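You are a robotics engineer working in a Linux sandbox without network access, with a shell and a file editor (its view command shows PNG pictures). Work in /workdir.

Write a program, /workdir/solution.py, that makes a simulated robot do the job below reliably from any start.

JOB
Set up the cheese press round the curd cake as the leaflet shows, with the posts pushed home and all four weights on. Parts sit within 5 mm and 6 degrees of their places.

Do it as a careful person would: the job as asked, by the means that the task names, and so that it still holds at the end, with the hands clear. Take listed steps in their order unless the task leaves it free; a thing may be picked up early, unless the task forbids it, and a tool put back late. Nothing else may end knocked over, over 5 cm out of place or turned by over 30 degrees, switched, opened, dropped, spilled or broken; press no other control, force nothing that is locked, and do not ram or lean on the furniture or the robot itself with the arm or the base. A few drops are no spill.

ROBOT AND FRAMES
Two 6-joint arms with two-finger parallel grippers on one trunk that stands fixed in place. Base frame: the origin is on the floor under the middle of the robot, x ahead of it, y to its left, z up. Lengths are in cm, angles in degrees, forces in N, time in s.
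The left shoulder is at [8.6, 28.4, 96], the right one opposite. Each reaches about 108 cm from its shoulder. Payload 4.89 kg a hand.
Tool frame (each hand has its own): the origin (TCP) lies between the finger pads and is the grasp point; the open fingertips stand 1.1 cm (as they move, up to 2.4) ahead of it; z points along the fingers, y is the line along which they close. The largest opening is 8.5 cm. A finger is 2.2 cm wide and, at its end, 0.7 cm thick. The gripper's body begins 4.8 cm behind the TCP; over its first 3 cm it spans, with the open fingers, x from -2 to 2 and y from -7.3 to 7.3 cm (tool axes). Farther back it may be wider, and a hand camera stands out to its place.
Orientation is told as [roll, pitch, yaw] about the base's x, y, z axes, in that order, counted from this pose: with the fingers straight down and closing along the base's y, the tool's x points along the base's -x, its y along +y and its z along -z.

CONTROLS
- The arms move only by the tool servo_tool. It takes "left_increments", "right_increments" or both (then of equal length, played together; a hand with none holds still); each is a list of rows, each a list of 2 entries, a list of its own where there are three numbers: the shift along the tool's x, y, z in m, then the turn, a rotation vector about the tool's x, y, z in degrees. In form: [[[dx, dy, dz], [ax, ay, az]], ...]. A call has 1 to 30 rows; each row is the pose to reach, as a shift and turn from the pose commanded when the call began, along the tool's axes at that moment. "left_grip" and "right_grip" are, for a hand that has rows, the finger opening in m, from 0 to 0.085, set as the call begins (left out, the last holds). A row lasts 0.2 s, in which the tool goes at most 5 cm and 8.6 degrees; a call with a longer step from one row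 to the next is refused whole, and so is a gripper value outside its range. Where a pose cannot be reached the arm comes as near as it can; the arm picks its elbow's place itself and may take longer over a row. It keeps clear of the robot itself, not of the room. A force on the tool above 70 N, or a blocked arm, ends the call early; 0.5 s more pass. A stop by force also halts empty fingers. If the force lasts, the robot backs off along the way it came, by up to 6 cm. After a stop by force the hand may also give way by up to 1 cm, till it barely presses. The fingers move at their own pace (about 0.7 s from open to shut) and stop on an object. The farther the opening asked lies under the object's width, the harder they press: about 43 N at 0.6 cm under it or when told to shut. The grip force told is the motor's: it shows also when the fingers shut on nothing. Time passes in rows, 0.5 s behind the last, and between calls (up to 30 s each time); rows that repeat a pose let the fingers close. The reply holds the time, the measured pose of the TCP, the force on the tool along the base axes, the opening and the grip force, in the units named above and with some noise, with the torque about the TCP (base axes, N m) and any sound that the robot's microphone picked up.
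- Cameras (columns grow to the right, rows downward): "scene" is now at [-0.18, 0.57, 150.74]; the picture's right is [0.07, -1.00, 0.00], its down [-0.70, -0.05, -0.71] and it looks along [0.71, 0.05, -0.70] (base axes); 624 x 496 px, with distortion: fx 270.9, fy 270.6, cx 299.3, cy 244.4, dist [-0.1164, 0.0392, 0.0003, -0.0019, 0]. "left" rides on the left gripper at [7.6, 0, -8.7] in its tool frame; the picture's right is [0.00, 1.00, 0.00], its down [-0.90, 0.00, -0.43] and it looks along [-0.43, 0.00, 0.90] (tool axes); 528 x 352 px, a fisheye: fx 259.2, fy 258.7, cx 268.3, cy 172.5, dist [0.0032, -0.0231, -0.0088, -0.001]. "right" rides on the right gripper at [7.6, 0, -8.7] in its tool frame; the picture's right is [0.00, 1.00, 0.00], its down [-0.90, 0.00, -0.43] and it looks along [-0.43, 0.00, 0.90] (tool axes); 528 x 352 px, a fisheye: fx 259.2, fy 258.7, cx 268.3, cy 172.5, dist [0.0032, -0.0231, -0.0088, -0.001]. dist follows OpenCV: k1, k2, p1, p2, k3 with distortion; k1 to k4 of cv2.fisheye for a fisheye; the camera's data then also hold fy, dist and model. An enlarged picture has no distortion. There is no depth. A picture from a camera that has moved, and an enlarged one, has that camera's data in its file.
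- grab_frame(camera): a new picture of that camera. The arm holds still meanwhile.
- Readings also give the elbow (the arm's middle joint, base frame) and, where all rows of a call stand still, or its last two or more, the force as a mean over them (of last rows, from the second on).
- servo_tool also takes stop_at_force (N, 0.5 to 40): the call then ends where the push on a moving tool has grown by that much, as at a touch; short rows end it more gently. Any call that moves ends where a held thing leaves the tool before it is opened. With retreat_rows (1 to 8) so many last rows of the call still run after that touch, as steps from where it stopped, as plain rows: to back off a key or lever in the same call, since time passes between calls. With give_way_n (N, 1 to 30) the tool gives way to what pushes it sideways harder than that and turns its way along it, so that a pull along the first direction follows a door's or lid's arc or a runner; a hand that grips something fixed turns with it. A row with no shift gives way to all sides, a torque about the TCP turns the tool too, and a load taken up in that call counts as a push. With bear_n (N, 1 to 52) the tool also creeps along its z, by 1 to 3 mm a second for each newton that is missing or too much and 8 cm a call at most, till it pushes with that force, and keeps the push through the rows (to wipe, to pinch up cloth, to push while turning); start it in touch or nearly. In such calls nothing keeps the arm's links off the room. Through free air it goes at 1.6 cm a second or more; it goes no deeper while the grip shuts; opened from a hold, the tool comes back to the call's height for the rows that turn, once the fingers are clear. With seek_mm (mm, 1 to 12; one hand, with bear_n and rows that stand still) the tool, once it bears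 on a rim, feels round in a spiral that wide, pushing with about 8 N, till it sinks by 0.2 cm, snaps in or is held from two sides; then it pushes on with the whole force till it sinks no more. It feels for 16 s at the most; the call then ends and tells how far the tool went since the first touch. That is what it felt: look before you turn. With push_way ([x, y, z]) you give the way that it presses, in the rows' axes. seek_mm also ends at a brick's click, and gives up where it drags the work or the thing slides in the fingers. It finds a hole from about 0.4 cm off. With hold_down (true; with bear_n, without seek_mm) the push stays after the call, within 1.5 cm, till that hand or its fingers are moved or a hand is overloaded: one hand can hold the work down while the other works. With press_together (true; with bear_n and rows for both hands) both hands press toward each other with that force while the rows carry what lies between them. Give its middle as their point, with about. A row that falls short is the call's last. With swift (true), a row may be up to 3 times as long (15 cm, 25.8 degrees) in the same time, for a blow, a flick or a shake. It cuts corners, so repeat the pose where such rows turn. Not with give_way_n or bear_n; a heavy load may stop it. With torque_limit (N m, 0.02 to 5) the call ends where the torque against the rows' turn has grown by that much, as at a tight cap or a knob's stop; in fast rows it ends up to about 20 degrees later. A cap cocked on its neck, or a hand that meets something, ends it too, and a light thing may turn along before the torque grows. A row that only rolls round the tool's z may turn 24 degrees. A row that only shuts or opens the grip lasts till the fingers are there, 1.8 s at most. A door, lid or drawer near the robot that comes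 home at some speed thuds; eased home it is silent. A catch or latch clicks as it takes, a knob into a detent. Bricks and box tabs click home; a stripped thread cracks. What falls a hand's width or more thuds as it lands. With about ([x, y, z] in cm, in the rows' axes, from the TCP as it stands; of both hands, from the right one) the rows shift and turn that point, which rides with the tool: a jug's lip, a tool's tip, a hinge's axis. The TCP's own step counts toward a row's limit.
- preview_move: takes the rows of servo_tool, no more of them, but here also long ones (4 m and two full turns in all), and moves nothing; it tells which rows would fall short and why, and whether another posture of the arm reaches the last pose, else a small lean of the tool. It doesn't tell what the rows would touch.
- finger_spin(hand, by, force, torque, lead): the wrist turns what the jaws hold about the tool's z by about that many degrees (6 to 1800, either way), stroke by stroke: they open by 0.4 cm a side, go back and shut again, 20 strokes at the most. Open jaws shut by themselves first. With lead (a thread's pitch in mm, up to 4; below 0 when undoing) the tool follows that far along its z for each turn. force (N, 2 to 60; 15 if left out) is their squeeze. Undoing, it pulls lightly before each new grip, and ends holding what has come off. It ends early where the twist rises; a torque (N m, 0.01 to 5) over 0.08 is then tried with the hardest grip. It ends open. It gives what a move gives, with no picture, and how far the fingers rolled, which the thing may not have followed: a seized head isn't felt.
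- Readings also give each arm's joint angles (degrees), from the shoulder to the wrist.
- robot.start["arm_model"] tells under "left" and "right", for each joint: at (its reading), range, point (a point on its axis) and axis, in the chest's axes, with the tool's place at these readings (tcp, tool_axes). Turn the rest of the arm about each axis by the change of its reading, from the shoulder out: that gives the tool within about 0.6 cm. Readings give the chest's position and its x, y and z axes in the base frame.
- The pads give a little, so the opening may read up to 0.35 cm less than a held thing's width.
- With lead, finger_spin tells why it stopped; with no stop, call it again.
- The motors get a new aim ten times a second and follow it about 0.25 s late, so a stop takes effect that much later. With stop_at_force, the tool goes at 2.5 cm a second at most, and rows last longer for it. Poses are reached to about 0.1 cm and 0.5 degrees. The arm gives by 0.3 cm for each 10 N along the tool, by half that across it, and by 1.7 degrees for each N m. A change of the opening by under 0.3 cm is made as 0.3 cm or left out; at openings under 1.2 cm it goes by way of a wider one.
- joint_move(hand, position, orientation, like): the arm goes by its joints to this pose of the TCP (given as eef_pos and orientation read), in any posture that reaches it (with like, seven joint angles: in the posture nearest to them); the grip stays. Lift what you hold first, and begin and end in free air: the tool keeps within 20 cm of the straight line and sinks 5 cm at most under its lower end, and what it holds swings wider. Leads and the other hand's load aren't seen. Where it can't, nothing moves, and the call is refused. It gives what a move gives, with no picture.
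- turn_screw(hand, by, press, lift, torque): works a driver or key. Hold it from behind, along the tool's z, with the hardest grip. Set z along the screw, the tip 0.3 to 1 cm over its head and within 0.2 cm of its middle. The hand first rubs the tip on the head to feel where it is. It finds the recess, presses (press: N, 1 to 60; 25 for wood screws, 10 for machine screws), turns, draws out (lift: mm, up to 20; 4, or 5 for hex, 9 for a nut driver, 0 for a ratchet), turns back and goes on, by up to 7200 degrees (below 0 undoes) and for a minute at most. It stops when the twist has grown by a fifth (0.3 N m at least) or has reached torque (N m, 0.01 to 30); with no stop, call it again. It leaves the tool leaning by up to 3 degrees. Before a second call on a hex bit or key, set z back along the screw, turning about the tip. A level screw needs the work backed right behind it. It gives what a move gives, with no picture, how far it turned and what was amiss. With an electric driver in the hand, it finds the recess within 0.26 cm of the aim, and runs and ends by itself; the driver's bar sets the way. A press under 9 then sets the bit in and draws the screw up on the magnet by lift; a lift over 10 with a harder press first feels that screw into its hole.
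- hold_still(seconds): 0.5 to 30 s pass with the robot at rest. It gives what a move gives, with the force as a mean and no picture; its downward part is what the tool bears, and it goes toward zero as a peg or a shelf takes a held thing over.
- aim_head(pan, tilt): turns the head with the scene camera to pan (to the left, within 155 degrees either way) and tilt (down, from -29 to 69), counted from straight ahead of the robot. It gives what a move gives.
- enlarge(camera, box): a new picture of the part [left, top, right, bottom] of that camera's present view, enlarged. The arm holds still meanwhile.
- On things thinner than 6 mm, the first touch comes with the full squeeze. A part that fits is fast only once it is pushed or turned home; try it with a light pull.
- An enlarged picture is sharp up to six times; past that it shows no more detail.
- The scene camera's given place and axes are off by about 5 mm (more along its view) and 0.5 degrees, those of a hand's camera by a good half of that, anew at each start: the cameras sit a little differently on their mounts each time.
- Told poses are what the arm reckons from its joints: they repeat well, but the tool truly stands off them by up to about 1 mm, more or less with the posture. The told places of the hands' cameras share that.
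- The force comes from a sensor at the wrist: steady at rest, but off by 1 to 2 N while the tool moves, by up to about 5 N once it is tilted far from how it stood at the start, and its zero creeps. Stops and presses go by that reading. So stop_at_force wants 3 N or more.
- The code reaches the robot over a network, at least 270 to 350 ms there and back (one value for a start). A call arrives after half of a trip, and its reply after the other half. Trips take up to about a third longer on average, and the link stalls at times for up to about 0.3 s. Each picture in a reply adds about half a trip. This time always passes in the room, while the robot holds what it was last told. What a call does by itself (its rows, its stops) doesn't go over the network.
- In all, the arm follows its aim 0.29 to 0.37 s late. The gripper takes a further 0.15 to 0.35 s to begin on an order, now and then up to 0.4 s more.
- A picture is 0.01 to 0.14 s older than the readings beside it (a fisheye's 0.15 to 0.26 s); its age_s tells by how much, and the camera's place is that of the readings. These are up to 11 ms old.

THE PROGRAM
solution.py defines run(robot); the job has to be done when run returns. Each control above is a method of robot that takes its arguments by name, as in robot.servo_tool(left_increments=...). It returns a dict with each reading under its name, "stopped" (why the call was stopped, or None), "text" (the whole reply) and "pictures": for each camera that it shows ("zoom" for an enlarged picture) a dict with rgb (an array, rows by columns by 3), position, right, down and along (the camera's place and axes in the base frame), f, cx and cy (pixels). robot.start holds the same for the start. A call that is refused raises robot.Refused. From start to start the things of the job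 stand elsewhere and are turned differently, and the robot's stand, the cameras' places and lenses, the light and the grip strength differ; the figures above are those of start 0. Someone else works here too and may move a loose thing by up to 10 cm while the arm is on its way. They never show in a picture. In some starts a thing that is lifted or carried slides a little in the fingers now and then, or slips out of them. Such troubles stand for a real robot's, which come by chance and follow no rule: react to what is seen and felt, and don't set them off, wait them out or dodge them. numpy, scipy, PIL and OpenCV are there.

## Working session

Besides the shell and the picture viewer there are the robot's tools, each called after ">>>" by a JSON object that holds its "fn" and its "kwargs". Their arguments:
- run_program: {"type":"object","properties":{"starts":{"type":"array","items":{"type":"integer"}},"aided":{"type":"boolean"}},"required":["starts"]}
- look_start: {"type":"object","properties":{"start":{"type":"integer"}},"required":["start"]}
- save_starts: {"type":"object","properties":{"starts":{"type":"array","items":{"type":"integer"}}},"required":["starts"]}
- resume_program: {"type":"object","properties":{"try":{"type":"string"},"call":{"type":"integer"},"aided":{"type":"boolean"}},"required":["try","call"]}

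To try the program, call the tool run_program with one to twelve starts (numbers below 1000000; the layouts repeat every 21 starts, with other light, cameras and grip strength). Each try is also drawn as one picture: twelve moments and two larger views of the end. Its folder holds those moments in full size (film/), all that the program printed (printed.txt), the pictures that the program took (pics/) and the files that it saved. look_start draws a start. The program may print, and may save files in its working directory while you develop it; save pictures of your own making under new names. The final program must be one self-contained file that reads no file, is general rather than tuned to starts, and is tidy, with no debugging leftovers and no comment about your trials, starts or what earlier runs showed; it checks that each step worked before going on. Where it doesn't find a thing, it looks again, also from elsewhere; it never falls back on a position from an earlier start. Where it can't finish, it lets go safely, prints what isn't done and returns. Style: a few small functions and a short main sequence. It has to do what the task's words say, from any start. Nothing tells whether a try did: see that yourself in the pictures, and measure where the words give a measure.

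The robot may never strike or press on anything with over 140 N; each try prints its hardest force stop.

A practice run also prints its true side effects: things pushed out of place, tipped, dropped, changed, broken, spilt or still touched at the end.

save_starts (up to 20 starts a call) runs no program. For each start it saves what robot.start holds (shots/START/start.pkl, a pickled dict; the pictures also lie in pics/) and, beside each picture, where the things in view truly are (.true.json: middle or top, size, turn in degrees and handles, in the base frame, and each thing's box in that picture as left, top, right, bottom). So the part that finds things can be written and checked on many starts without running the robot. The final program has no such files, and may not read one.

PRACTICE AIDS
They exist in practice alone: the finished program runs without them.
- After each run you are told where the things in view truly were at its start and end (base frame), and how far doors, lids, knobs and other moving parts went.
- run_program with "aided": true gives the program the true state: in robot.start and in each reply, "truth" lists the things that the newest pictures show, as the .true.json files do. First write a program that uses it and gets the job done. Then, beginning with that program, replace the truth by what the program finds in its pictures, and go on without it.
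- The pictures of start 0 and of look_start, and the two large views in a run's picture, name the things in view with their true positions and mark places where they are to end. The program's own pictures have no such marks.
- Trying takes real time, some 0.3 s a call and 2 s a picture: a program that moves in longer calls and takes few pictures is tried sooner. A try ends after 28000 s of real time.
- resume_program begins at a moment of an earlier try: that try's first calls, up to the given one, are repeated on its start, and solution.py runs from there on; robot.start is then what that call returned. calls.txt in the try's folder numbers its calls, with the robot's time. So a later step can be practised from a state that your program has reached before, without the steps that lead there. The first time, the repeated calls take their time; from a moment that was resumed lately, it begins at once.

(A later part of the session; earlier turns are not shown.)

```bash
cd /workdir && sed -n 460,980p solution.py
```

```text
        points, normals = points[::len(points) // 90 + 1], normals[::len(points) // 90 + 1]
        uv = view.project(shifts[:, None] + points)
        inside = view.covers(uv)
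        col, row = np.moveaxis(np.round(uv * inside[..., None]).astype(int), -1, 0)
        way = np.round(np.arctan2(normals[:, 1], normals[:, 0]) * 8 / np.pi).astype(int) % 8
        scores = (edges[way, row, col] * inside).sum(1) / (len(points) + 10)
        best = max(best, (scores.max(), shifted(T, shifts[scores.argmax()])), key=lambda pair: pair[0])
    return best


def evidence(part, views, known, reach=0.15):
    """The share of the part's edges that the views bear out; less where little of it shows."""
    shares, counts = np.transpose([support(view, part, known, reach) for view in views])
    return shares @ counts / (counts.sum() + 15)


def refuted(part, views, known):
    """Whether the part should show plainly in the views, but does not."""
    shares, counts = np.transpose([support(view, part, known, 0.15) for view in views])
    return counts.sum() > 25 and shares @ counts < 0.53 * counts.sum()


def overlaps(part, others):
    return any(other.distance(part.skin()).min() < -0.5 or np.linalg.norm(other.middle - part.middle) < 1
               for other in others)


def colour_share(part, views, table, known):
    """How well the part's colour fills its outline, in the view that shows this best."""
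    fills = [colour_fill(view, colour_match(view, part.colour, table, known), part.shape, part.T[None])
             for view in views if view.sees(part.middle[None], known)[0]]
    return np.max(fills, initial=0)


def correct_ends(part, views, known, margin=0.0):
    """Turns a fallen post end for end if its taper fits the views better that way. Returns whether it did."""
    if part.kind != "post" or part.stands:
        return False
    known = [other for other in known if other is not part]
    other_way = Part(part.kind, part.end_for_end)
    fit({other_way: (1, 3, 0.3, 0.05)}, views, known, (0.3, 0.2, 0.12, 0.12))
    better = evidence(other_way, views, known, 0.1) > evidence(part, views, known, 0.1) + margin
    part.T = other_way.T if better else part.T
    return better


def find(kind, views, table, known, ways):
    """The thing of this kind, other than the known ones, that rests on the table in one of these ways, or None."""
    best, found, shape, slant = 0.55, None, SHAPES[kind], 5 * (kind in ("curd", "leaflet"))
    for view, rests in itertools.product(views, filter(None, (way(kind) for way in ways))):
        match = colour_match(view, Part(kind, rests[0]).colour, table, known)
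        guesses = [snap(view, kind, [shifted(T, spot) for T in rests], known, 2 + shape.extent / 6)
                   for spot in colour_guesses(view, match, kind, rests, table)]
        for _, T in sorted(guesses, key=lambda guess: -guess[0])[:3]:
            part = Part(kind, T)
            fit({part: (slant, 5, 0.5, 0.2 + slant / 20)}, views, known, (0.6, 0.4, 0.3, 0.2))
            share = evidence(part, views, known)
            if share > best and colour_fill(view, match, shape, part.T[None])[0] > 0.2 and not overlaps(part, known):
                best, found = share, part
            if best > 0.88:
                return found
    return found


def colour_cloud(views, matches, table, known):
    """The points close to the known things on whose colour the views agree best."""
    points = np.array([grid(WORK_AREA, 1.1, table + height) for height in np.arange(0.7, 22, 1.1)])
    hits = np.array([colour_at(view, match, points) > 0.5 for view, match in zip(views, matches)])
    gaps = np.min([part.distance(points) for part in known if part.kind != "leaflet"], axis=0)
    keep = (hits.sum(0) > 1) & (gaps > 0.5) & (gaps < 7)
    points, hits = points[keep], hits[:, keep]
    seen = np.array([view.sees(points, known) for view in views])
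    shares = (hits & seen).sum(0) / (seen.sum(0) + 1)
    return points[shares > max(0.3, 0.75 * shares.max(initial=0))]


def colour_poses(views, matches, shape, cloud, table):
    """Poses that the colour fills well: the best of many random ones through the cloud, improved by trial."""
    rng, skin = np.random.default_rng(len(cloud)), shape.skin()
    middle, size = skin.mean(0), max(shape.extent, shape.height / 2)

    def scores(poses):
        sunk = np.maximum(table - 0.3 - poses[:, 2, 3] - (poses[:, 2, :3] @ skin.T).min(1), 0)
        return sum(colour_fill(view, match, shape, poses) for view, match in zip(views, matches)) - sunk

    count = int(1500 * size)
    angles = rng.uniform([0, -30, 0], [360, 125, 360], (count, 3)).clip(0)
    poses = pose(rng.choice(cloud, count), turn("ZYZ", angles)) @ pose(-0.2 * middle - 0.8 * rng.choice(skin, count))
    poses = poses[np.argsort(-scores(poses))[:30]]
    for spread in (1.2, 1.0, 0.7, 0.5, 0.3, 0.2):
        steps = np.vstack([np.zeros(6), rng.normal(0, spread, (39, 6))])
        trials = poses[:, None] @ pose(middle + steps[:, :3], turn("xyz", steps[:, 3:] * 50 / size)) @ pose(-middle)
        poses = trials[np.arange(30), scores(trials.reshape(-1, 4, 4)).reshape(30, 40).argmax(1)]
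    return poses[np.argsort(-scores(poses))[::2]]


def find_fallen(kind, views, table, known):
    """The thing of this kind that leans on a known one or lies on top of it, in whatever pose, or None."""
    best, found, shape = 0.7, None, SHAPES[kind]
    alike = [part for part in known if part.kind == "leaflet" or passes_for(part.colour, shape.fallen_colour)]
    matches = [colour_match(view, shape.fallen_colour, table, alike) for view in views]
    cloud = colour_cloud(views, matches, table, known)
    for T in colour_poses(views, matches, shape, cloud, table) if len(cloud) else ():
        part = Part(kind, T)
        fit({part: (10, 10, 1, 1)}, views, known, (1.0, 0.7, 0.5, 0.3, 0.2, 0.15))
        share = evidence(part, views, known)
        if share > best and not overlaps(part, known) and colour_share(part, views, table, alike) > 0.3:
            best, found = share, part
        if best > 0.92:
            break
    return found


# ---------------------------------------------------------------- the arms

FINGERS_DOWN = np.diag([-1.0, 1.0, -1.0])


def attitude(azimuth, tilt):
    """Fingers tilted from straight down toward the azimuth, with the camera on the upper side."""
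    return turn("ZY", [azimuth, -tilt]) @ FINGERS_DOWN @ turn("z", 180)


def fingertip(gap):
    """How far the fingertips stand ahead of the TCP."""
    return np.interp(gap, [1.4, 3.0, 5.6, 7.0, 8.5], [2.43, 2.38, 2.08, 1.7, 1.1])


def hand_balls(gap):
    """Balls (x, y, z, radius) that fill the gripper and its camera, in the tool frame."""
    y, z = gap / 2, fingertip(gap)
    half = [(0.72, y + 0.36, z - 0.38, 0.4), (0, y + 0.36, z - 0.38, 0.4), (0.45, y + 0.7, z - 1.2, 0.7),
            (0.3, y + 0.82, z - 2.2, 0.85), (0.3, y + 0.82, z - 3.2, 0.85), (0, 1, -6.8, 2), (0, 2.2, -8.8, 2)]
    half += list(np.linspace((1, y + 1.1, z - 4.5, 0.9), (1.1, 1.4, -8.2, 0.9), 4)[:3])
    half += list(np.linspace((0.7, y + 2.5, z - 5.2, 1.1), (0.7, 5.7 + 0.1 * gap, -8.4, 1.2), 4))
    balls = [np.multiply(b, [i, j, 1, 1]) for b in half for i in ((-1, 1) if b[0] else (1,)) for j in (-1, 1)]
    balls += [(*p, 1.4) for p in circle(2.6, -11.7, 8)]
    return np.array(balls + [(0, 0, -14.3, 4), (-4.3, 0, -9.8, 1.9), (-4.3, 0, -11.2, 1.9),
                             (8.1, 0, -10.3, 2.3), (5.3, 0, -11.6, 1)])


def between(A, B, shares):
    """Poses on the straight way from A to B."""
    shares = np.asarray(shares, float)[:, None]
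    twist = Rotation.from_matrix(A[:3, :3].T @ B[:3, :3]).as_rotvec()
    return pose(A[:3, 3] + shares * (B[:3, 3] - A[:3, 3]), A[:3, :3] @ Rotation.from_rotvec(shares * twist).as_matrix())


def separation(A, B):
    """Distance and angle between two poses."""
    return np.linalg.norm(B[:3, 3] - A[:3, 3]), np.degrees(Rotation.from_matrix(A[:3, :3].T @ B[:3, :3]).magnitude())


class Linkage:
    """An arm's geometry, in the posture with the elbow up."""

    def __init__(self, model, chest):
        points, across = np.array(model["point"]), np.array(model["axis"][1])
        self.origin = chest + points[0]
        self.sides = (points - points[0]) @ across
        flat = points - self.sides[:, None] * across
        self.upper, self.fore = np.linalg.norm(np.diff(flat[2:5], axis=0), axis=1)
        self.wrist = abs((points[6] - points[5]) @ model["axis"][5])
        self.tool = abs((np.array(model["tcp"]) - points[5]) @ np.array(model["tool_axes"])[2])
        self.roll_limit = model["range"][6][1]

    def solve(self, poses):
        """For tool poses: the spare reach (below 0: not reached), the last joint's angle, and balls round the links.

        Each ball has two radii: that which shows in pictures, and a padded one that must be kept free.
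        """
        x, z = poses[:, :3, 0], poses[:, :3, 2]
        hand = poses[:, :3, 3] - self.tool * z - self.origin
        span = np.maximum(np.hypot(hand[:, 0], hand[:, 1]), 20)
        a = np.arctan2(hand[:, 1], hand[:, 0]) - np.arcsin(self.sides[5] / span)
        ahead, across = np.c_[np.cos(a), np.sin(a), 0 * a], np.c_[-np.sin(a), np.cos(a), 0 * a]
        axis = unit(np.cross(z, across))
        wrist = hand - self.wrist * axis - self.sides[5] * across
        length = np.linalg.norm(wrist, axis=1)
        cosine = (self.upper ** 2 + length ** 2 - self.fore ** 2) / (2 * self.upper * length)
        rise = (np.arcsin(wrist[:, 2] / length) + np.arccos(np.clip(cosine, -1, 1)))[:, None]
        elbow = self.upper * (np.cos(rise) * ahead + np.sin(rise) * UP)
        roll = np.degrees(np.arctan2((np.cross(-axis, x) * z).sum(1), -(axis * x).sum(1)))
        fine = ((np.abs(roll) < self.roll_limit - 3) & (np.abs((z * across).sum(1)) < 0.9) & (length > 30)
                & ((axis * ahead).sum(1) > -0.2))
        spare = np.where(fine, self.upper + self.fore - 0.3 - length, -9)
        shoulder, offset, joint = self.sides[1] * across, self.sides[3] * across, hand - self.wrist * axis
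        links = [(shoulder, elbow + shoulder, 7, 5.8, 6.5), (elbow + shoulder, elbow, 3, 6.2, 6.5),
                 (elbow + offset, wrist + offset, 14, 4.4, 6.5), (wrist - 2 * offset, joint, 6, 4.4, 4.7),
                 (joint - 2.5 * axis, hand, 6, 4.4, 4.7), (hand - 2.5 * z, hand + 7 * z, 5, 4.3, 4.6)]
        centres = np.concatenate([np.linspace(p, q, n, axis=1) for p, q, n, _, _ in links], 1) + self.origin
        return spare, roll, centres, np.vstack([[radii] * n for _, _, n, *radii in links])

    def balls(self, poses, carried, padded):
        """Centres and radii of the links' balls and of balls that ride on the tool."""
        centres, radii = self.solve(poses)[2:]
        riding = carried[:, :3] @ poses[:, :3, :3].transpose(0, 2, 1) + poses[:, None, :3, 3]
        return np.concatenate([centres, riding], 1), np.r_[radii[:, int(padded)], carried[:, 3]]


# ---------------------------------------------------------------- planning

# Width between the fingers, height of their lowest corner on the part, and distance from its middle.
GRIPS = {"pan": (0.3, 0.75, 4.85), "curd": (5.6, 1.7, 0), "mould": (6.72, 4.0, 0), "follower": (1.78, 1.6, 0),
         "block": (3.98, 2.3, 0), "post": (1.4, 14.6, 0), "board": (1.2, 7.6, 0),
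         "large weight": (5.58, 0.3, 0), "small weight": (4.58, 0.3, 0)}
TILTS = (15, 24, 32, 39, 46, 53, 60)
TILTS_IF_FALLEN = (39, 53, 60, 68, 75, 82, 90, 105, 125)
SPINS = pose([0, 0, 0], turn("z", np.arange(0, 360, 6)[:, None]))
MARGIN = 1.0


def opening(kind, play=1.7):
    return min(GRIPS[kind][0] + play, 8.5)


def grasps(part):
    """Tool poses in the part's frame, a row of azimuths for each way of holding it, and each way's awkwardness."""
    width, low, reach = GRIPS[part.kind]
    fallen_post = part.kind == "post" and not part.stands
    found, costs = [], []
    for tilt, side, lower in itertools.product(TILTS if part.stands else TILTS_IF_FALLEN, {-reach, reach},
                                               (0, 3, 7, 11) if fallen_post else (0,)):
        R, sine, cosine = attitude(0, tilt), np.sin(np.radians(tilt)), abs(np.cos(np.radians(tilt)))
        back = max(1.3 * sine + 1.1 * cosine + 0.15 - width / 2, 0) if part.lies else 0
        pad = [-back, 0, low - lower + 1.3 * cosine + 1.1 * sine] + side * R[:, 1]
        found.append(SPINS @ pose(pad - (fingertip(width) - 1.3) * R[:, 2], R))
        costs.append(abs(tilt - 90) / 5 + lower / 3 if fallen_post else abs(tilt - 39) / 15)
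    return np.array(found), np.array(costs)


def carried_balls(kind, grasp):
    """The hand's balls together with the skin of the part that it holds (grasp: the tool in the part's frame)."""
    skin = apply(np.linalg.inv(grasp), SHAPES[kind].skin())
    return np.vstack([hand_balls(GRIPS[kind][0]), np.c_[skin, np.zeros(len(skin))]])


class Room:
    """What an arm has to keep clear of: the table, the things on it and whatever stands behind them."""

    def __init__(self, table, back, parts):
        self.table, self.back, self.parts = table, back, list(parts)

    def without(self, *parts):
        return Room(self.table, self.back, [p for p in self.parts if p not in parts])

    def plus(self, *parts):
        return Room(self.table, self.back, [*self.parts, *parts])

    def clearance(self, arm, poses, balls):
        """The least gap to anything at each tool pose, up to 3. The end of the arm's reach counts as MARGIN."""
        least = np.minimum(arm.solve(poses)[0] + MARGIN, 3.0)
        reached = least > -0.5
        centres, radii = arm.balls(poses[reached], balls, padded=True)
        gaps = np.minimum(centres[..., 2] - self.table + 1.5 * (radii < 1), self.back - centres[..., 0]) - radii
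        for part in self.parts:
            size = np.hypot(part.shape.extent, part.shape.height / 2) + 3
            near = ((centres - part.middle) ** 2).sum(-1) < (size + radii) ** 2
            distance = np.full(near.shape, np.inf)
            distance[near] = part.distance(centres[near])
            gaps = np.minimum(gaps, distance - radii)
        least[reached] = np.minimum(gaps.min(1), least[reached])
        return least

    def is_free(self, arm, A, B, balls, margin=MARGIN):
        distance, angle = separation(A, B)
        poses = between(A, B, np.linspace(0, 1, int(distance / 1.2 + angle / 3) + 3))
        return (self.clearance(arm, poses, balls) >= margin).all()

    def route(self, arm, start, goal, balls):
        """The shortest free way found from start to goal, as a list of poses, or None."""
        margin = min(MARGIN, *(self.clearance(arm, np.array([start, goal]), balls) - 0.15))
        if margin < -0.5:
            return None
        if self.is_free(arm, start, goal, balls, margin):
            return [goal]
        rng = np.random.default_rng(0)
        nodes = between(start, goal, np.clip(rng.uniform(-0.2, 1.2, 300), 0, 1))
        nodes[:, :3, 3] += rng.normal([-4, 0, 0], [8, 8, 0], (300, 3)) + rng.uniform(0, 22, (300, 1)) * UP
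        nodes[:, :3, :3] = turn("z", rng.normal(0, 8, (300, 1))) @ nodes[:, :3, :3]
        nodes = np.concatenate([[shifted(T, rise * UP) for T in (start, goal) for rise in (3, 7, 12, 18)], nodes])
        nodes = np.concatenate([[start, goal], nodes[self.clearance(arm, nodes, balls) > 1.5][:70]])
        cost = np.linalg.norm(nodes[:, None, :3, 3] - nodes[:, :3, 3], axis=2) + 4
        cost[0, 1] = cost[1, 0] = np.inf
        checked = set()
        while len(checked) < 250:
            length, before = dijkstra(cost, indices=0, return_predecessors=True)
            if np.isinf(length[1]):
                break
            way = [1]
            while way[0] != 0:
                way.insert(0, before[way[0]])
            for a, b in zip(way, way[1:]):
                if (a, b) not in checked:
                    checked.add((a, b))
                    if not self.is_free(arm, nodes[a], nodes[b], balls, margin):
                        cost[a, b] = cost[b, a] = np.inf
                        break
            else:
                return [nodes[k] for k in way[1:]]
        return None


def stance_costs(room, arm, part, tools, rise):
    """How awkward each tool pose on the part is, when it is entered and left from `rise` above; inf if unfit."""
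    room, balls, shut = room.plus(part), hand_balls(opening(part.kind)), hand_balls(GRIPS[part.kind][0])
    lowest = tools[:, 2, 3] + (tools[:, 2, :3] @ shut[:, :3].T - shut[:, 3]).min(1)
    gap, spare = np.where(lowest > room.table + 0.05, 3.0, -1), np.full(len(tools), 6.0)
    for height in np.linspace(0, rise, int(rise / 2.5) + 2):
        fit_so_far = (gap > 0) & (spare > 0)
        poses = shifted(tools[fit_so_far], height * UP)
        own = Room(-np.inf, np.inf, [part]).clearance(arm, poses, balls)
        rest = room.without(part).clearance(arm, poses, balls)
        gap[fit_so_far] = np.minimum(gap[fit_so_far], np.where(own > 0.3, rest, -1))
        spare[fit_so_far] = np.minimum(spare[fit_so_far], arm.solve(poses)[0])
    roll = np.abs(arm.solve(tools)[1])
    cost = 3 / np.maximum(gap, 0.01) + 2 / (np.maximum(spare, 0) + 0.5) + 6 / np.maximum(arm.roll_limit - 3 - roll, 1)
    return np.where((gap > 0) & (spare > 0), cost + (180 - roll) / 90 + 10 * np.abs(tools[:, 2, 1]), np.inf)


def plan_taking(room, arms, part, goal, rise):
    """The arm and the grasp (part's frame) that best bring the part to the goal, by way of `rise` above both."""
    room = room.without(part)
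    same = np.subtract.outer(*[np.arange(len(SPINS))] * 2) % (len(SPINS) // 2 if part.shape.plate else 1) == 0
    options = []
    for arm, (local, style) in itertools.product(arms, zip(*grasps(part))):
        taking = stance_costs(room, arm, part, part.T @ local, rise)
        setting = stance_costs(room, arm, Part(part.kind, goal), goal @ local, rise)
        twist = np.abs(arm.solve(part.T @ local)[1][:, None] - arm.solve(goal @ local)[1])
        cost = np.where(same & (twist < 150), taking[:, None] + setting + twist / 150 + style, np.inf)
        options += [(cost[i, j], arm, local[i], local[j]) for i, j in enumerate(cost.argmin(1)) if cost[i, j] < np.inf]
    for _, arm, grasp, turned in sorted(options, key=lambda option: option[0])[:40:3 if part.stands else 2]:
        take, leave = shifted(part.T @ grasp, rise * UP), shifted(goal @ turned, rise * UP)
        if room.route(arm, take, leave, carried_balls(part.kind, grasp)):
            return arm, grasp
    return None


def plan_setting(room, arm, part, grasp, goal, rise):
    """How the held part is best turned about its axis at the goal, and the way to `rise` above it."""
    room, spins = room.without(part), SPINS[::len(SPINS) // 2 if part.shape.plate else 1]
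    tools = goal @ spins @ grasp
    cost = stance_costs(room, arm, Part(part.kind, goal), tools, rise) + np.abs(arm.solve(tools)[1] - arm.roll()) / 150
    for k in [k for k in np.argsort(cost)[:12] if cost[k] < np.inf]:
        way = room.route(arm, arm.T, shifted(tools[k], rise * UP), carried_balls(part.kind, grasp))
        if way:
            return spins[k], way
    return None


# ---------------------------------------------------------------- driving the robot

CAMERA_PLACE = np.array([7.6, 0.0, -8.65])
CAMERA_AXES = np.array([[0, -0.903, -0.43], [1, 0, 0], [0, -0.43, 0.903]])


def eased(distance, angle, stride):
    """Shares of a straight move, one to a row, that start and end slowly."""
    for count in itertools.count(1):
        speeds = np.minimum(np.minimum(np.arange(1, count + 1), np.arange(count, 0, -1)), 3)
        if max(distance / stride, angle / 7.5) * speeds.max() <= speeds.sum():
            return np.cumsum(speeds) / speeds.sum()


class Arm(Linkage):
    def __init__(self, rig, name):
        super().__init__(rig.reading["arm_model"][name], np.array(rig.reading["chest position"]))
        self.rig, self.name = rig, name
        self.home = np.array([44.0, np.sign(self.origin[1]) * 48, 112.0])

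    def read(self, what):
        return np.array(self.rig.reading[f"{self.name}_{what}"], float)

    @property
    def T(self):
        return pose(self.read("eef_pos"), turn("xyz", self.read("orientation")) @ FINGERS_DOWN)

    @property
    def gap(self):
        return float(self.read("finger_gap"))

    def roll(self, T=None):
        """The last joint's angle at a tool pose, or now."""
        return self.solve((self.T if T is None else T)[None])[1][0]

    def servo(self, poses, gap=None, **options):
        """One call through these poses. Returns why it stopped early, or None."""
        steps = np.linalg.inv(self.T) @ np.array(poses)
        turns = Rotation.from_matrix(steps[:, :3, :3]).as_rotvec(degrees=True)
        options[f"{self.name}_increments"] = np.stack([steps[:, :3, 3] / 100, turns], 1).tolist()
        if gap is not None:
            options[f"{self.name}_grip"] = gap / 100
        return self.rig.call("servo_tool", **options)["stopped"]

    def move(self, goal, stride=4.0):
        """A straight move, `stride` to a row at most."""
        for _ in range(12):
            poses = between(self.T, goal, [*eased(*separation(self.T, goal), stride), 1])
            stopped = self.servo(poses[:30])
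            if not stopped and len(poses) <= 30:
                return
            if stopped and not ("left the tool" in stopped and self.holds()):
                break
        raise Trouble(f"the {self.name} arm did not get to its goal: {stopped}")

    def travel(self, way, stride=4.0):
        for goal in way:
            self.move(goal, stride)

    def rise(self, height):
        self.move(shifted(self.T, height * UP), 1.2)

    def settle(self, goal, point=(0, 0, 0)):
        """Corrects what a move left over, so that above all this point of the tool's frame comes out right."""
        if separation(self.T, goal)[1] > 0.8:
            self.move(goal, 2.0)
        for _ in range(3):
            error = apply(goal, point) - apply(self.T, point)
            if np.linalg.norm(error) > 0.07:
                self.move(shifted(self.T, error), 2.0)

    def lower(self, depth, force, stride):
        """Goes straight down, `stride` to a row, but no farther than till the push has grown by force."""
        top = self.T
        poses = [shifted(top, -d * UP) for d in np.linspace(0, depth, int(abs(depth) / stride) + 2)[1:]]
        for k in range(0, len(poses), 30):
            if self.servo(poses[k:k + 30], stop_at_force=force):
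                break

    def grip(self, gap):
        self.servo([self.T] * 3, gap)

    def squeeze(self):
        """The grip force, as the mean of several readings."""
        return np.mean([self.rig.call("hold_still", seconds=0.5)[f"{self.name}_gripper_force"] for _ in range(6)])

    def holds(self):
        """Whether the fingers press on something; a weak reading is checked by further ones."""
        return self.gap > 0.15 and (self.read("gripper_force") > 0.8 or self.squeeze() > 0.5)

    def grip_softly(self, width):
        """Closes on something soft till it is just held.

        Jaws that stall short of the opening asked squeeze hard. So each step asks for a little less than their
        least change of 0.3, and a grip that ends too loose is opened and made anew, a little tighter.
        """
        for start in width + np.array([0.2, 0.2, 0.1, 0.1, 0, 0, -0.1]):
            self.grip(width + 1)
            self.grip(start)
            for _ in range(3):
                self.grip(self.gap - 0.25)
                self.rig.call("hold_still", seconds=2)
            if self.squeeze() > 1.4:
                return

    def parked(self, roll):
        """The home pose, fingers down, with the last joint at this angle."""
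        T = pose(self.home, FINGERS_DOWN)
        return T @ pose([0, 0, 0], turn("z", roll - self.roll(T)))

    def roll_to(self, roll):
        stages = np.linspace(self.roll(), roll, int(abs(roll - self.roll()) / 150) + 2)[1:]
        self.travel([self.parked(stage) for stage in stages])

    def watch(self, point):
        """From home, turns the camera on the point, so that it sees it from the side."""
        way = point - self.home
        T = pose(self.home, turn("ZY", [np.degrees(np.arctan2(way[1], way[0])), -45]) @ FINGERS_DOWN)
        if separation(self.T, T)[1] > 5:
            self.roll_to(self.roll(T))
            self.move(T)


class Rig:
    """The robot: its arms, its cameras and its newest readings."""

    def __init__(self, robot):
        self.robot, self.reading = robot, dict(robot.start)
        self.arms = [Arm(self, "left"), Arm(self, "right")]
        self.mounts = {name: np.zeros(6) for name in ("left", "right", "scene")}
        self.lenses, self.snaps = dict(robot.start["pictures"]), 0

    def call(self, control, **arguments):
        try:
            reply = getattr(self.robot, control)(**arguments)
        except self.robot.Refused as refusal:
            raise Trouble(f"{control} was refused: {refusal}") from refusal
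        self.reading.update(reply)
        self.snaps += "snap" in str(reply.get("heard"))
        return reply

    def view(self, camera, picture):
        balls = []
        for arm in self.arms:
            centres, radii = arm.balls(arm.T[None], hand_balls(arm.gap), padded=False)
            balls.append(np.c_[centres[0], radii + 0.15])
            if arm.name == camera:
                picture = {**picture, "position": apply(arm.T, CAMERA_PLACE)}
        return View(picture, self.mounts[camera], np.vstack(balls))

    def sight(self, camera):
        """What the camera takes in as it stands now, without a new picture."""
        picture = self.lenses[camera]
        for arm in self.arms:
            if arm.name == camera:
                picture = {**picture, **dict(zip(("right", "down", "along"), (arm.T[:3, :3] @ CAMERA_AXES).T))}
        return self.view(camera, picture)

    def aim_head(self, pan, tilt):
        self.call("aim_head", pan=pan, tilt=tilt)
        self.lenses["scene"] = self.call("grab_frame", camera="scene")["pictures"]["scene"]

    def look(self, camera, points):
        """An enlarged picture that holds these points as far as the camera takes them in."""
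        sight = self.sight(camera)
        size = np.array(sight.rgb.shape[1::-1])
        uv = sight.project(np.asarray(points))
        half = np.clip(np.ptp(uv, axis=0) / 2 + 5, size / 11, size * [0.38, 0.5])
        middle = np.clip((uv.min(0) + uv.max(0)) / 2, half + size * [0.06, 0], size * [0.94, 1] - half)
        box = [int(v) for v in (*(middle - half), *(middle + half))]
        return self.view(camera, self.call("enlarge", camera=camera, box=box)["pictures"]["zoom"])
```

```bash
cd /workdir && sed -n 980,1450p solution.py
```

```text
        return self.view(camera, self.call("enlarge", camera=camera, box=box)["pictures"]["zoom"])


# ---------------------------------------------------------------- keeping track of the table

THINGS = ["leaflet", "base", "rack", *["post"] * 4, "board", "pan", "block", "small weight", "small weight",
          "mould", "large weight", "large weight", "follower", "curd", "saucer"]
REACHES = (2.0, 1.5, 1.0, 0.6, 0.4, 0.3, 0.2, 0.15, 0.12)
FIXED = (0, 0, 0, 0)


def surroundings(parts, margin):
    """The corners of a box round these parts."""
    points = np.vstack([part.skin() for part in parts])
    return list(itertools.product(*zip(points.min(0) - margin, points.max(0) + margin)))


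class Bench:
    """What is where: the `loose` things, of which one may be `held`, and the parts `seated` on the base."""

    def __init__(self, rig):
        self.rig, self.table, self.loose, self.seated = rig, 74.0, [], []
        self.held, self.count, self.back = None, 0, WORK_AREA[:, 0].mean()

    @property
    def parts(self):
        return self.loose + self.seated

    def all(self, kind):
        return [part for part in self.parts if part.kind == kind]

    def one(self, kind):
        if not self.all(kind):
            raise Trouble(f"the {kind} was not found")
        return self.all(kind)[0]

    @property
    def middle(self):
        return self.one("base").at if self.all("base") else np.array([*WORK_AREA.mean(0), self.table])

    @property
    def room(self):
        """The table counts as free a little beyond the farthest part that has been seen on it."""
        ends = [part.middle[0] + part.shape.extent for part in self.parts if part.kind != "leaflet"]
        self.back = max(ends + [self.back])
        return Room(self.table, self.back + 3.5, self.parts)

    def missing(self):
        return [kind for k, kind in enumerate(THINGS) if len(self.all(kind)) < THINGS[:k + 1].count(kind)]

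    def free_spots(self, part):
        """Poses on the table, between the other things, that have room for the part; the nearest first."""
        others = [other for other in self.parts if other is not part]
        points = np.vstack([other.skin()[:, :2] for other in self.parts if other.kind != "leaflet"])
        hull, spots = cv2.convexHull(points.astype(np.float32)), grid(WORK_AREA, 4, self.table)
        yaws = heading(part.T) + np.array([45, -45, 90, 0] if part.shape.plate else [0])
        rests = lying("post", (110, -110)) if part.kind == "post" else pose([0, 0, 0], turn("z", yaws[:, None]))
        for spot, rest in itertools.product(spots[np.argsort(np.linalg.norm(spots - part.middle, axis=1))], rests):
            skin = apply(rest, part.shape.skin()) + spot
            if (cv2.pointPolygonTest(hull, spot[:2], True) > 0.7 * max(part.shape.extent, 4)
                    and all(other.distance(skin).min() > 2 for other in others)):
                yield shifted(rest, spot)

    def overview(self):
        """The table in three enlarged pictures of the head's camera."""
        boxes = (itertools.product([60, 112], [y - 24, y + 24], [self.table, self.table + 10]) for y in (45, 0, -45))
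        return [self.rig.look("scene", list(box)) for box in boxes]

    def side_views(self):
        """The table as the hands see it from where they are."""
        return [self.rig.look(arm.name, grid(WORK_AREA + [0, 6], 12, self.table)) for arm in self.rig.arms]

    def tour(self, arm):
        """Pictures of the arm's half of the table, from high above."""
        side, views = np.sign(arm.home[1]), []
        for x, y, R in ((70, 14, FINGERS_DOWN), (84, 40, attitude(-25 * side, 28)), (84, 8, attitude(-45 * side, 28))):
            T = pose([x, y * side, self.table + 34 + 8 * bool(self.seated)], R)
            if abs(arm.roll(T) - arm.roll()) > 90:
                arm.move(arm.parked(arm.roll()))
                arm.roll_to(arm.roll(T))
            arm.move(T)
            box = itertools.product([62, 108], T[1, 3] + [-25, 25], [self.table])
            views.append(self.rig.look(arm.name, list(box)))
        arm.move(arm.parked(arm.roll()))
        arm.watch(self.middle)
        return views

    def racked_post(self, views):
        """A further post that the views show in the rack, or None."""
        posts = [Part("post", rack.T @ pose([*hole, 0.8])) for rack in self.all("rack") for hole in rack.shape.holes]
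        posts = [post for post in posts if not overlaps(post, self.all("post"))]
        post = max(posts, key=lambda post: evidence(post, views, self.parts + posts), default=None)
        return post if post and evidence(post, views, self.parts + posts) > 0.6 else None

    def find_standing(self, views, least=0.0):
        """Adds the missing things that stand upright and for which the views give at least this much evidence."""
        for kind in self.missing():
            part = self.racked_post(views) if kind == "post" else find(kind, views, self.table, self.parts, [standing])
            if part and (kind in ("leaflet", "post") or evidence(part, views, self.parts) > least):
                self.loose.append(part)

    def find_strays(self, views, expected):
        """Adds the missing things however they rest; one may have fallen into an expected pose."""
        for kind in self.missing():
            parts = [part for part in expected if part.kind == kind and evidence(part, views, self.parts) > 0.7
                     and colour_share(part, views, self.table, self.loose) > 0.3]
            racked = kind == "post" and self.racked_post(views)
            parts += filter(None, [racked or find(kind, views, self.table, self.parts, [standing, lying]),
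                                   not racked and kind in GRIPS and find_fallen(kind, views, self.table, self.parts)])
            part = max(parts, key=lambda part: evidence(part, views, self.parts), default=None)
            if part and evidence(part, views, self.parts) > 0.66:
                self.loose.append(part)
                correct_ends(part, views, self.parts)

    def align(self, parts, views):
        """Roughly turns the head's camera on its mount, so that these parts, as it saw them, suit the hands' views."""
        head, hands = views[0], [view for view in views if view.mount is not views[0].mount]
        shifts = [snap(view, part.kind, [part.T], parts, 5)[1][:3, 3] - part.at
                  for view, part in itertools.product(hands, parts) if len(view.outline(part, parts)[0]) > 50]
        middle, shift = np.mean([part.at for part in parts], axis=0), np.median(shifts or [0 * UP], axis=0)
        head.mount[:3] += np.cross(*unit(apply(np.linalg.inv(head.T), [middle, middle + shift])))
        for part in self.loose:
            part.T = shifted(part.T, shift)

    def calibrate(self, views):
        """Finds the table's height and how the cameras sit on their mounts. Returns whether all views agree."""
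        firm = [part for part in self.loose if part.kind not in ("leaflet", "post", "curd", "saucer")]
        if len(firm) < 3:
            return False
        self.align(firm, views)
        mounts = list(self.rig.mounts.values())
        fit({part: (0, 2, 2, 0.3) for part in firm}, views, self.parts, REACHES, mounts)
        self.table = np.median([part.at[2] for part in firm])
        for part in firm:
            part.T[2, 3] = self.table
        fit({part: (0, 1, 0.3, 0) for part in firm}, views, self.parts, REACHES[-2:], mounts)
        self.loose = [part for part in firm if evidence(part, views, self.parts) > 0.82]
        return len(self.loose) > len(firm) / 2

    def survey(self):
        """Looks at the table with all cameras and finds the things on it."""
        for arm in self.rig.arms:
            arm.travel([pose([*arm.T[:2, 3], arm.home[2]], FINGERS_DOWN), pose(arm.home, FINGERS_DOWN)])
            arm.grip(8.5)
        for pan, tilt in ((0, 42), (2, 39), (-2, 45)):
            self.rig.aim_head(pan, tilt)
            views = self.overview()
            self.find_standing(views)
            views += [view for arm in self.rig.arms for view in self.tour(arm)] + self.side_views()
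            if len(self.loose) < 6:
                self.find_standing(views)
            if self.calibrate(views):
                self.find_standing(views, least=0.7)
                self.count = len(self.parts)
                return
        raise Trouble("the cameras do not agree on where the parts are")

    def take_stock(self, wanted=(), expected=()):
        """Finds anew whatever is no longer where it was.

        Where something is gone, or a wanted kind is lacking, empty hands look at the table from above as well.
        """
        views, bases = self.overview() + self.side_views(), self.all("base")
        self.loose = [part for part in self.loose
                      if part.kind == "leaflet" or part is self.held or not refuted(part, views, self.parts)]
        lacking = set(wanted) - {part.kind for part in self.loose}
        if (lacking or len(self.parts) < self.count) and not self.held:
            self.find_strays(views + [view for arm in self.rig.arms for view in self.tour(arm)], expected)
            self.count = len(self.parts)
        else:
            self.find_standing(views, least=0.8)
            self.count = max(self.count, len(self.parts))
        for old, new in zip(bases, self.all("base")):
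            if abs(wrap(heading(new.T) - heading(old.T))) > 90:
                new.T = new.T @ pose([0, 0, 0], turn("z", 180))
            for part in self.seated:
                part.T = new.T @ np.linalg.inv(old.T) @ part.T

    def close_look(self, arm, part):
        """Refines where a loose part stands, with the arm's camera."""
        view = self.rig.look(arm.name, surroundings([part], 3))
        slant = 3 if part.kind == "curd" or abs(wrap(lean(part.T), 90)) > 2 else 0.5 * (part.kind == "post")
        fit({part: (slant, 2, 0.5, 0.03)}, [view], self.parts)
        if refuted(part, [view], self.parts):
            self.loose.remove(part)
            raise Trouble(f"the {part.kind} is not where it was seen")
        if correct_ends(part, [view], self.parts, 0.06):
            raise Trouble(f"the {part.kind} lies the other way round")

    def measure(self, part, guides, pivot):
        """Measures a part and its guides against the base with all three cameras. Returns the evidence.

        Only where little fits is the part sought anew: slid down in the hand, or leaning about the pivot pose's y.
        """
        base, start = self.one("base"), part.T
        views = [self.rig.look(camera, surroundings([part, base, *guides], 1)) for camera in self.rig.mounts]
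        for view in views:
            view.mount = view.mount.copy()
        freedoms = {part: (3 if part.kind == "pan" else 0.5, 3, 0.5, 0.5),
                    **{guide: (0.3, 0.3, 0.1, 0.1) for guide in guides}, base: FIXED}
        fit(freedoms, views, self.parts, REACHES[3:], [view.mount for view in views], play=0.18)
        if refuted(base, views, self.parts):
            raise Trouble("the base is not where it was seen")
        share, best = evidence(part, views, self.parts, 0.1), part.T
        guesses = [(shifted(start, -drop * UP), freedoms[part], REACHES[3:])
                   for drop in (0.8, 1.6, 2.4) if part is self.held]
        guesses += [(pivot @ pose([0, 0, 0], turn("y", pitch)) @ np.linalg.inv(pivot) @ start, (6, 6, 0.7, 0.7),
                     REACHES[1:]) for pitch in (0, 5, -5, 10, -10, 16, -16)]
        for guess, freedom, reaches in guesses if share < 0.78 else ():
            part.T = guess
            fit({part: freedom}, views, self.parts, reaches)
            if evidence(part, views, self.parts, 0.1) > share + 0.08:
                share, best = evidence(part, views, self.parts, 0.1), part.T
        part.T = best
        return share


# ---------------------------------------------------------------- the job

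# The leaflet's order: the part, the part that bears it and how far above that one's foot it sits, the part
# that guides it, and how far above its seat it first meets the press.
STEPS = [("pan", "base", 3.2, "base", 0.9), ("curd", "pan", 0.7, "pan", 1.3), ("mould", "pan", 0.35, "pan", 5.4),
         ("follower", "curd", 5.0, "mould", 2.2), ("block", "follower", 1.2, "follower", 2.4),
         *[("post", "base", 1.1, "base", 2.1)] * 4, ("board", "block", 5.0, "post", 5.3),
         ("large weight", "board", 1.6, "board", 10.6), ("large weight", "board", 4.33, "board", 7.9),
         ("small weight", "board", 7.06, "board", 5.2), ("small weight", "board", 9.15, "board", 3.1)]
RACK = ("post", "rack", 0.8, "rack", 3.7)
LIFT, HIGH = 7.0, 32.0
TRIES = 6


class Seat:
    """The place of one step's part, by the newest measurements of the press."""

    def __init__(self, bench, kind, bearer, height, guide, depth):
        self.bench, self.kind, self.height, self.depth = bench, kind, height, depth
        self.bearer, self.guide, self.rise = bearer, guide, max(depth + 2, LIFT)

    @property
    def guides(self):
        return [part for part in self.bench.all(self.guide) if part.kind != "post" or part in self.bench.seated]

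    @property
    def T(self):
        bearer = self.bench.one(self.bearer)
        middle = np.mean([part.point(z=part.shape.height) for part in self.guides], axis=0)
        if self.kind == "post":
            posts = [post for post in self.bench.all("post") if post in self.bench.seated or self.bearer == "rack"]
            holes = [bearer.point(*hole) for hole in bearer.shape.holes]
            middle = max(holes, key=lambda hole: hole[0] - 100 * any(np.linalg.norm(hole - p.at) < 2 for p in posts))
        return pose([*middle[:2], bearer.at[2] + self.height], self.bench.one("base").T[:3, :3])

    def holds(self, part):
        return np.linalg.norm((part.at - self.T[:3, 3]) * [1, 1, 0.8]) < 0.4 and lean(part.T) < 5


class Spot:
    """A place on the table where a part may wait."""

    def __init__(self, T):
        self.T, self.guides, self.depth, self.rise = T, [], 1.5, LIFT


class Job:
    def __init__(self, robot):
        self.rig = Rig(robot)
        self.bench = Bench(self.rig)
        self.grasp = None

    def go(self, arm, goal):
        """Takes an empty hand round the things to the goal; high above them the straight way will do."""
        way = self.bench.room.route(arm, arm.T, goal, hand_balls(arm.gap))
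        if not way and min(arm.T[2, 3], goal[2, 3]) < self.bench.table + HIGH:
            raise Trouble(f"the {arm.name} arm finds no free way")
        arm.travel(way or [goal])

    def choose(self, seat):
        """The part, arm, grasp and place of the next move: to the seat, else to a place from where that works."""
        bench, arms = self.bench, self.rig.arms
        parts = [part for part in bench.loose if part.kind == seat.kind]
        parts.sort(key=lambda part: (np.linalg.norm(part.at - seat.T[:3, 3]) > 3, part.stands, part.at[0]))
        if not parts:
            raise Trouble(f"the {seat.kind} was not found")
        for relay, part in itertools.product((False, True), parts):
            for place in self.waiting_places(part) if relay else [seat]:
                waiting = Part(part.kind, place.T)
                for _ in part.ends_either_way():
                    plan = plan_taking(bench.room, arms, part, place.T, seat.rise)
                    if plan and (not relay or plan_taking(bench.room.without(part), arms, waiting, seat.T, seat.rise)):
                        return part, *plan, place
        raise Trouble(f"no way was found to bring the {seat.kind}")

    def waiting_places(self, part):
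        """Where the part may be put down for a while."""
        if part.kind == "post" and self.bench.all("rack"):
            yield Seat(self.bench, *RACK)
        yield from map(Spot, itertools.islice(self.bench.free_spots(part), 40))

    def approach(self, arm, part, grasp, rise):
        """Brings the open hand over the part, for this grasp (the tool's pose in the part's frame)."""
        arm.roll_to(arm.roll(part.T @ grasp))
        arm.grip(opening(part.kind))
        self.go(arm, shifted(part.T @ grasp, rise * UP))
        self.bench.close_look(arm, part)
        arm.settle(shifted(part.T @ grasp, rise * UP))

    def take(self, arm, part, grasp, rise):
        """From above the part, picks it up."""
        arm.lower(rise, 6, 0.4)
        if separation(arm.T, part.T @ grasp)[0] > 0.5:
            raise Trouble(f"the hand met something on its way down to the {part.kind}")
        self.bench.close_look(arm, part)
        arm.settle(part.T @ grasp)
        self.bench.held, self.grasp, width = part, np.linalg.inv(part.T) @ arm.T, GRIPS[part.kind][0]
        if part.kind == "curd":
            arm.grip_softly(width)
            part.squash = pose([0, 0, 0], np.eye(3) - (1 - arm.gap / width) * np.outer(grasp[:3, 1], grasp[:3, 1]))
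        else:
            arm.grip(max(width - 0.7, 0))
        if not arm.holds() or not -0.3 - width / 6 < arm.gap - width < 0.4:
            arm.grip(opening(part.kind))
            raise Trouble(f"the fingers did not close on the {part.kind}")
        arm.rise(rise)

    def carried(self, arm):
        """The held part, where it is if it still sits in the hand as it was taken."""
        part = self.bench.held
        if not arm.holds():
            raise Trouble(f"the {part.kind} has left the hand")
        part.T = arm.T @ np.linalg.inv(self.grasp)
        return part

    def line_up(self, arm, place, offset):
        """Measures how the part sits in the hand and brings it just over its place. Returns that grasp."""
        part = self.carried(arm)
        if self.bench.measure(part, place.guides, arm.T) < 0.6:
            raise Trouble(f"the {part.kind} is not seen in the hand")
        grasp = np.linalg.inv(part.T) @ arm.T
        arm.settle(shifted(place.T @ offset, (place.depth + 0.8) * UP) @ grasp, np.linalg.inv(grasp)[:3, 3])
        return grasp

    def put(self, arm, place):
        """Sets the held part down in its place and lets go. Where it is stopped short, it tries a little aside."""
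        part = self.carried(arm)
        plan = plan_setting(self.bench.room, arm, part, self.grasp, place.T, place.rise)
        if not plan:
            raise Trouble(f"the {part.kind} cannot be set down as it is held")
        spin, way = plan
        arm.travel(way, 3.0)
        self.line_up(arm, place, spin)
        for aside in [np.zeros(3), *circle(0.25, 0, 6)[[0, 3, 1, 4, 2, 5]]]:
            grasp, top = self.line_up(arm, place, shifted(spin, aside)), arm.T[2, 3]
            arm.lower(place.depth + 0.95, 4, 0.15)
            part.T = arm.T @ np.linalg.inv(grasp)
            if part.at[2] - place.T[2, 3] < min(place.depth / 2, 1.0):
                break
            arm.rise(top - arm.T[2, 3])
        else:
            raise Trouble(f"the {part.kind} does not go down into its place")
        arm.grip(opening(part.kind, 1.0))
        part.T[2, 3], part.squash, self.bench.held = place.T[2, 3], np.eye(4), None
        arm.rise(place.rise)

    def push_home(self, arm, post):
        """Presses on the post's top with the shut fingertips till it snaps in."""
        snaps, R = self.rig.snaps, arm.T[:3, :3]
        tip = [-1.1, 0, fingertip(0) - 0.4 * (abs(R[2, 2]) < 0.35)]
        arm.grip(0)
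        for force in (24, 36):
            arm.settle(pose(post.point(z=post.shape.height + 0.6) - R @ tip, R))
            arm.lower(0.6 + force / 13, force, 0.12)
            arm.rise(4)
            if self.rig.snaps > snaps:
                return
        raise Trouble("the post did not snap home")

    def move_part(self, seat):
        """One move of a part toward the seat. Returns whether the step is done."""
        part, arm, grasp, place = self.choose(seat)
        self.approach(arm, part, grasp, seat.rise)
        if not seat.holds(part):
            self.take(arm, part, grasp, seat.rise)
            self.put(arm, place)
            if place is not seat:
                return False
        if self.bench.measure(part, seat.guides, shifted(arm.T, -seat.rise * UP)) < 0.6 or not seat.holds(part):
            raise Trouble(f"the {part.kind} does not sit in its place")
        if part.kind == "post":
            self.push_home(arm, part)
        self.bench.loose.remove(part)
        self.bench.seated.append(part)
        return True

    def set_aside(self, arm):
        """Puts the held part down where there is room."""
        part = self.carried(arm)
        self.bench.take_stock()
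        for place in self.waiting_places(part):
            if plan_setting(self.bench.room, arm, part, self.grasp, place.T, place.rise):
                return self.put(arm, place)
        raise Trouble(f"no place was found for the {part.kind}")

    def clear_hands(self):
        """Empties the hands and takes them home, where their cameras watch the press."""
        for arm in self.rig.arms:
            if self.bench.held and arm.holds():
                self.set_aside(arm)
            if np.linalg.norm(arm.T[:3, 3] - arm.home) > 1:
                self.go(arm, arm.parked(arm.roll()))
            arm.grip(8.5)
            arm.watch(self.bench.middle)

    def back_off(self):
        """Raises a hand that is among the things, and forgets where a part was that it has lost."""
        for arm in self.rig.arms:
            if arm.T[2, 3] < self.bench.table + HIGH:
                arm.lower(-LIFT, 15, 0.5)
        if self.bench.held and not any(arm.holds() for arm in self.rig.arms):
            self.bench.loose.remove(self.bench.held)
            self.bench.held = None

    def do(self, seat):
        """Does one step. Each try begins with empty hands and a fresh look at the table."""
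        for _ in range(TRIES):
            try:
                self.clear_hands()
                expected = [Part(seat.kind, seat.T)] if self.bench.all("base") else []
                self.bench.take_stock(["base", seat.kind], expected)
                if self.move_part(seat):
                    return
            except Trouble as trouble:
                print(f"Trouble with the {seat.kind}: {trouble}.")
                self.back_off()
        raise Trouble(f"the {seat.kind} could not be put in its place")

    def let_go(self):
        """Frees the hands; a part that finds no place is lowered till it rests."""
        try:
            self.clear_hands()
        except Trouble:
            for arm in self.rig.arms:
                if self.bench.held and arm.holds():
                    arm.lower(self.carried(arm).skin()[:, 2].min() - self.bench.table, 4, 0.3)
                    arm.grip(opening(self.bench.held.kind))
                    arm.lower(-2 * LIFT, 15, 0.5)
            self.clear_hands()

    def undone(self):
        """The parts that were not put on, and those that no longer show in their places."""
        bench = self.bench
        views = bench.overview() + bench.side_views()
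        showing = [part for part in bench.seated if part.kind not in ("curd", "follower")]
        return ([part.kind for part in showing if refuted(part, views, bench.parts)]
                + [step[0] for step in STEPS[len(bench.seated):]])


def run(robot):
    job = Job(robot)
    try:
        try:
            job.bench.survey()
            for step in STEPS:
                job.do(Seat(job.bench, *step))
        finally:
            job.let_go()
    except Trouble as trouble:
        print(f"Stopped: {trouble}.")
    undone = job.undone()
    print(f"Not done: {', '.join(undone)}." if undone else "The cheese press is set up.")
```

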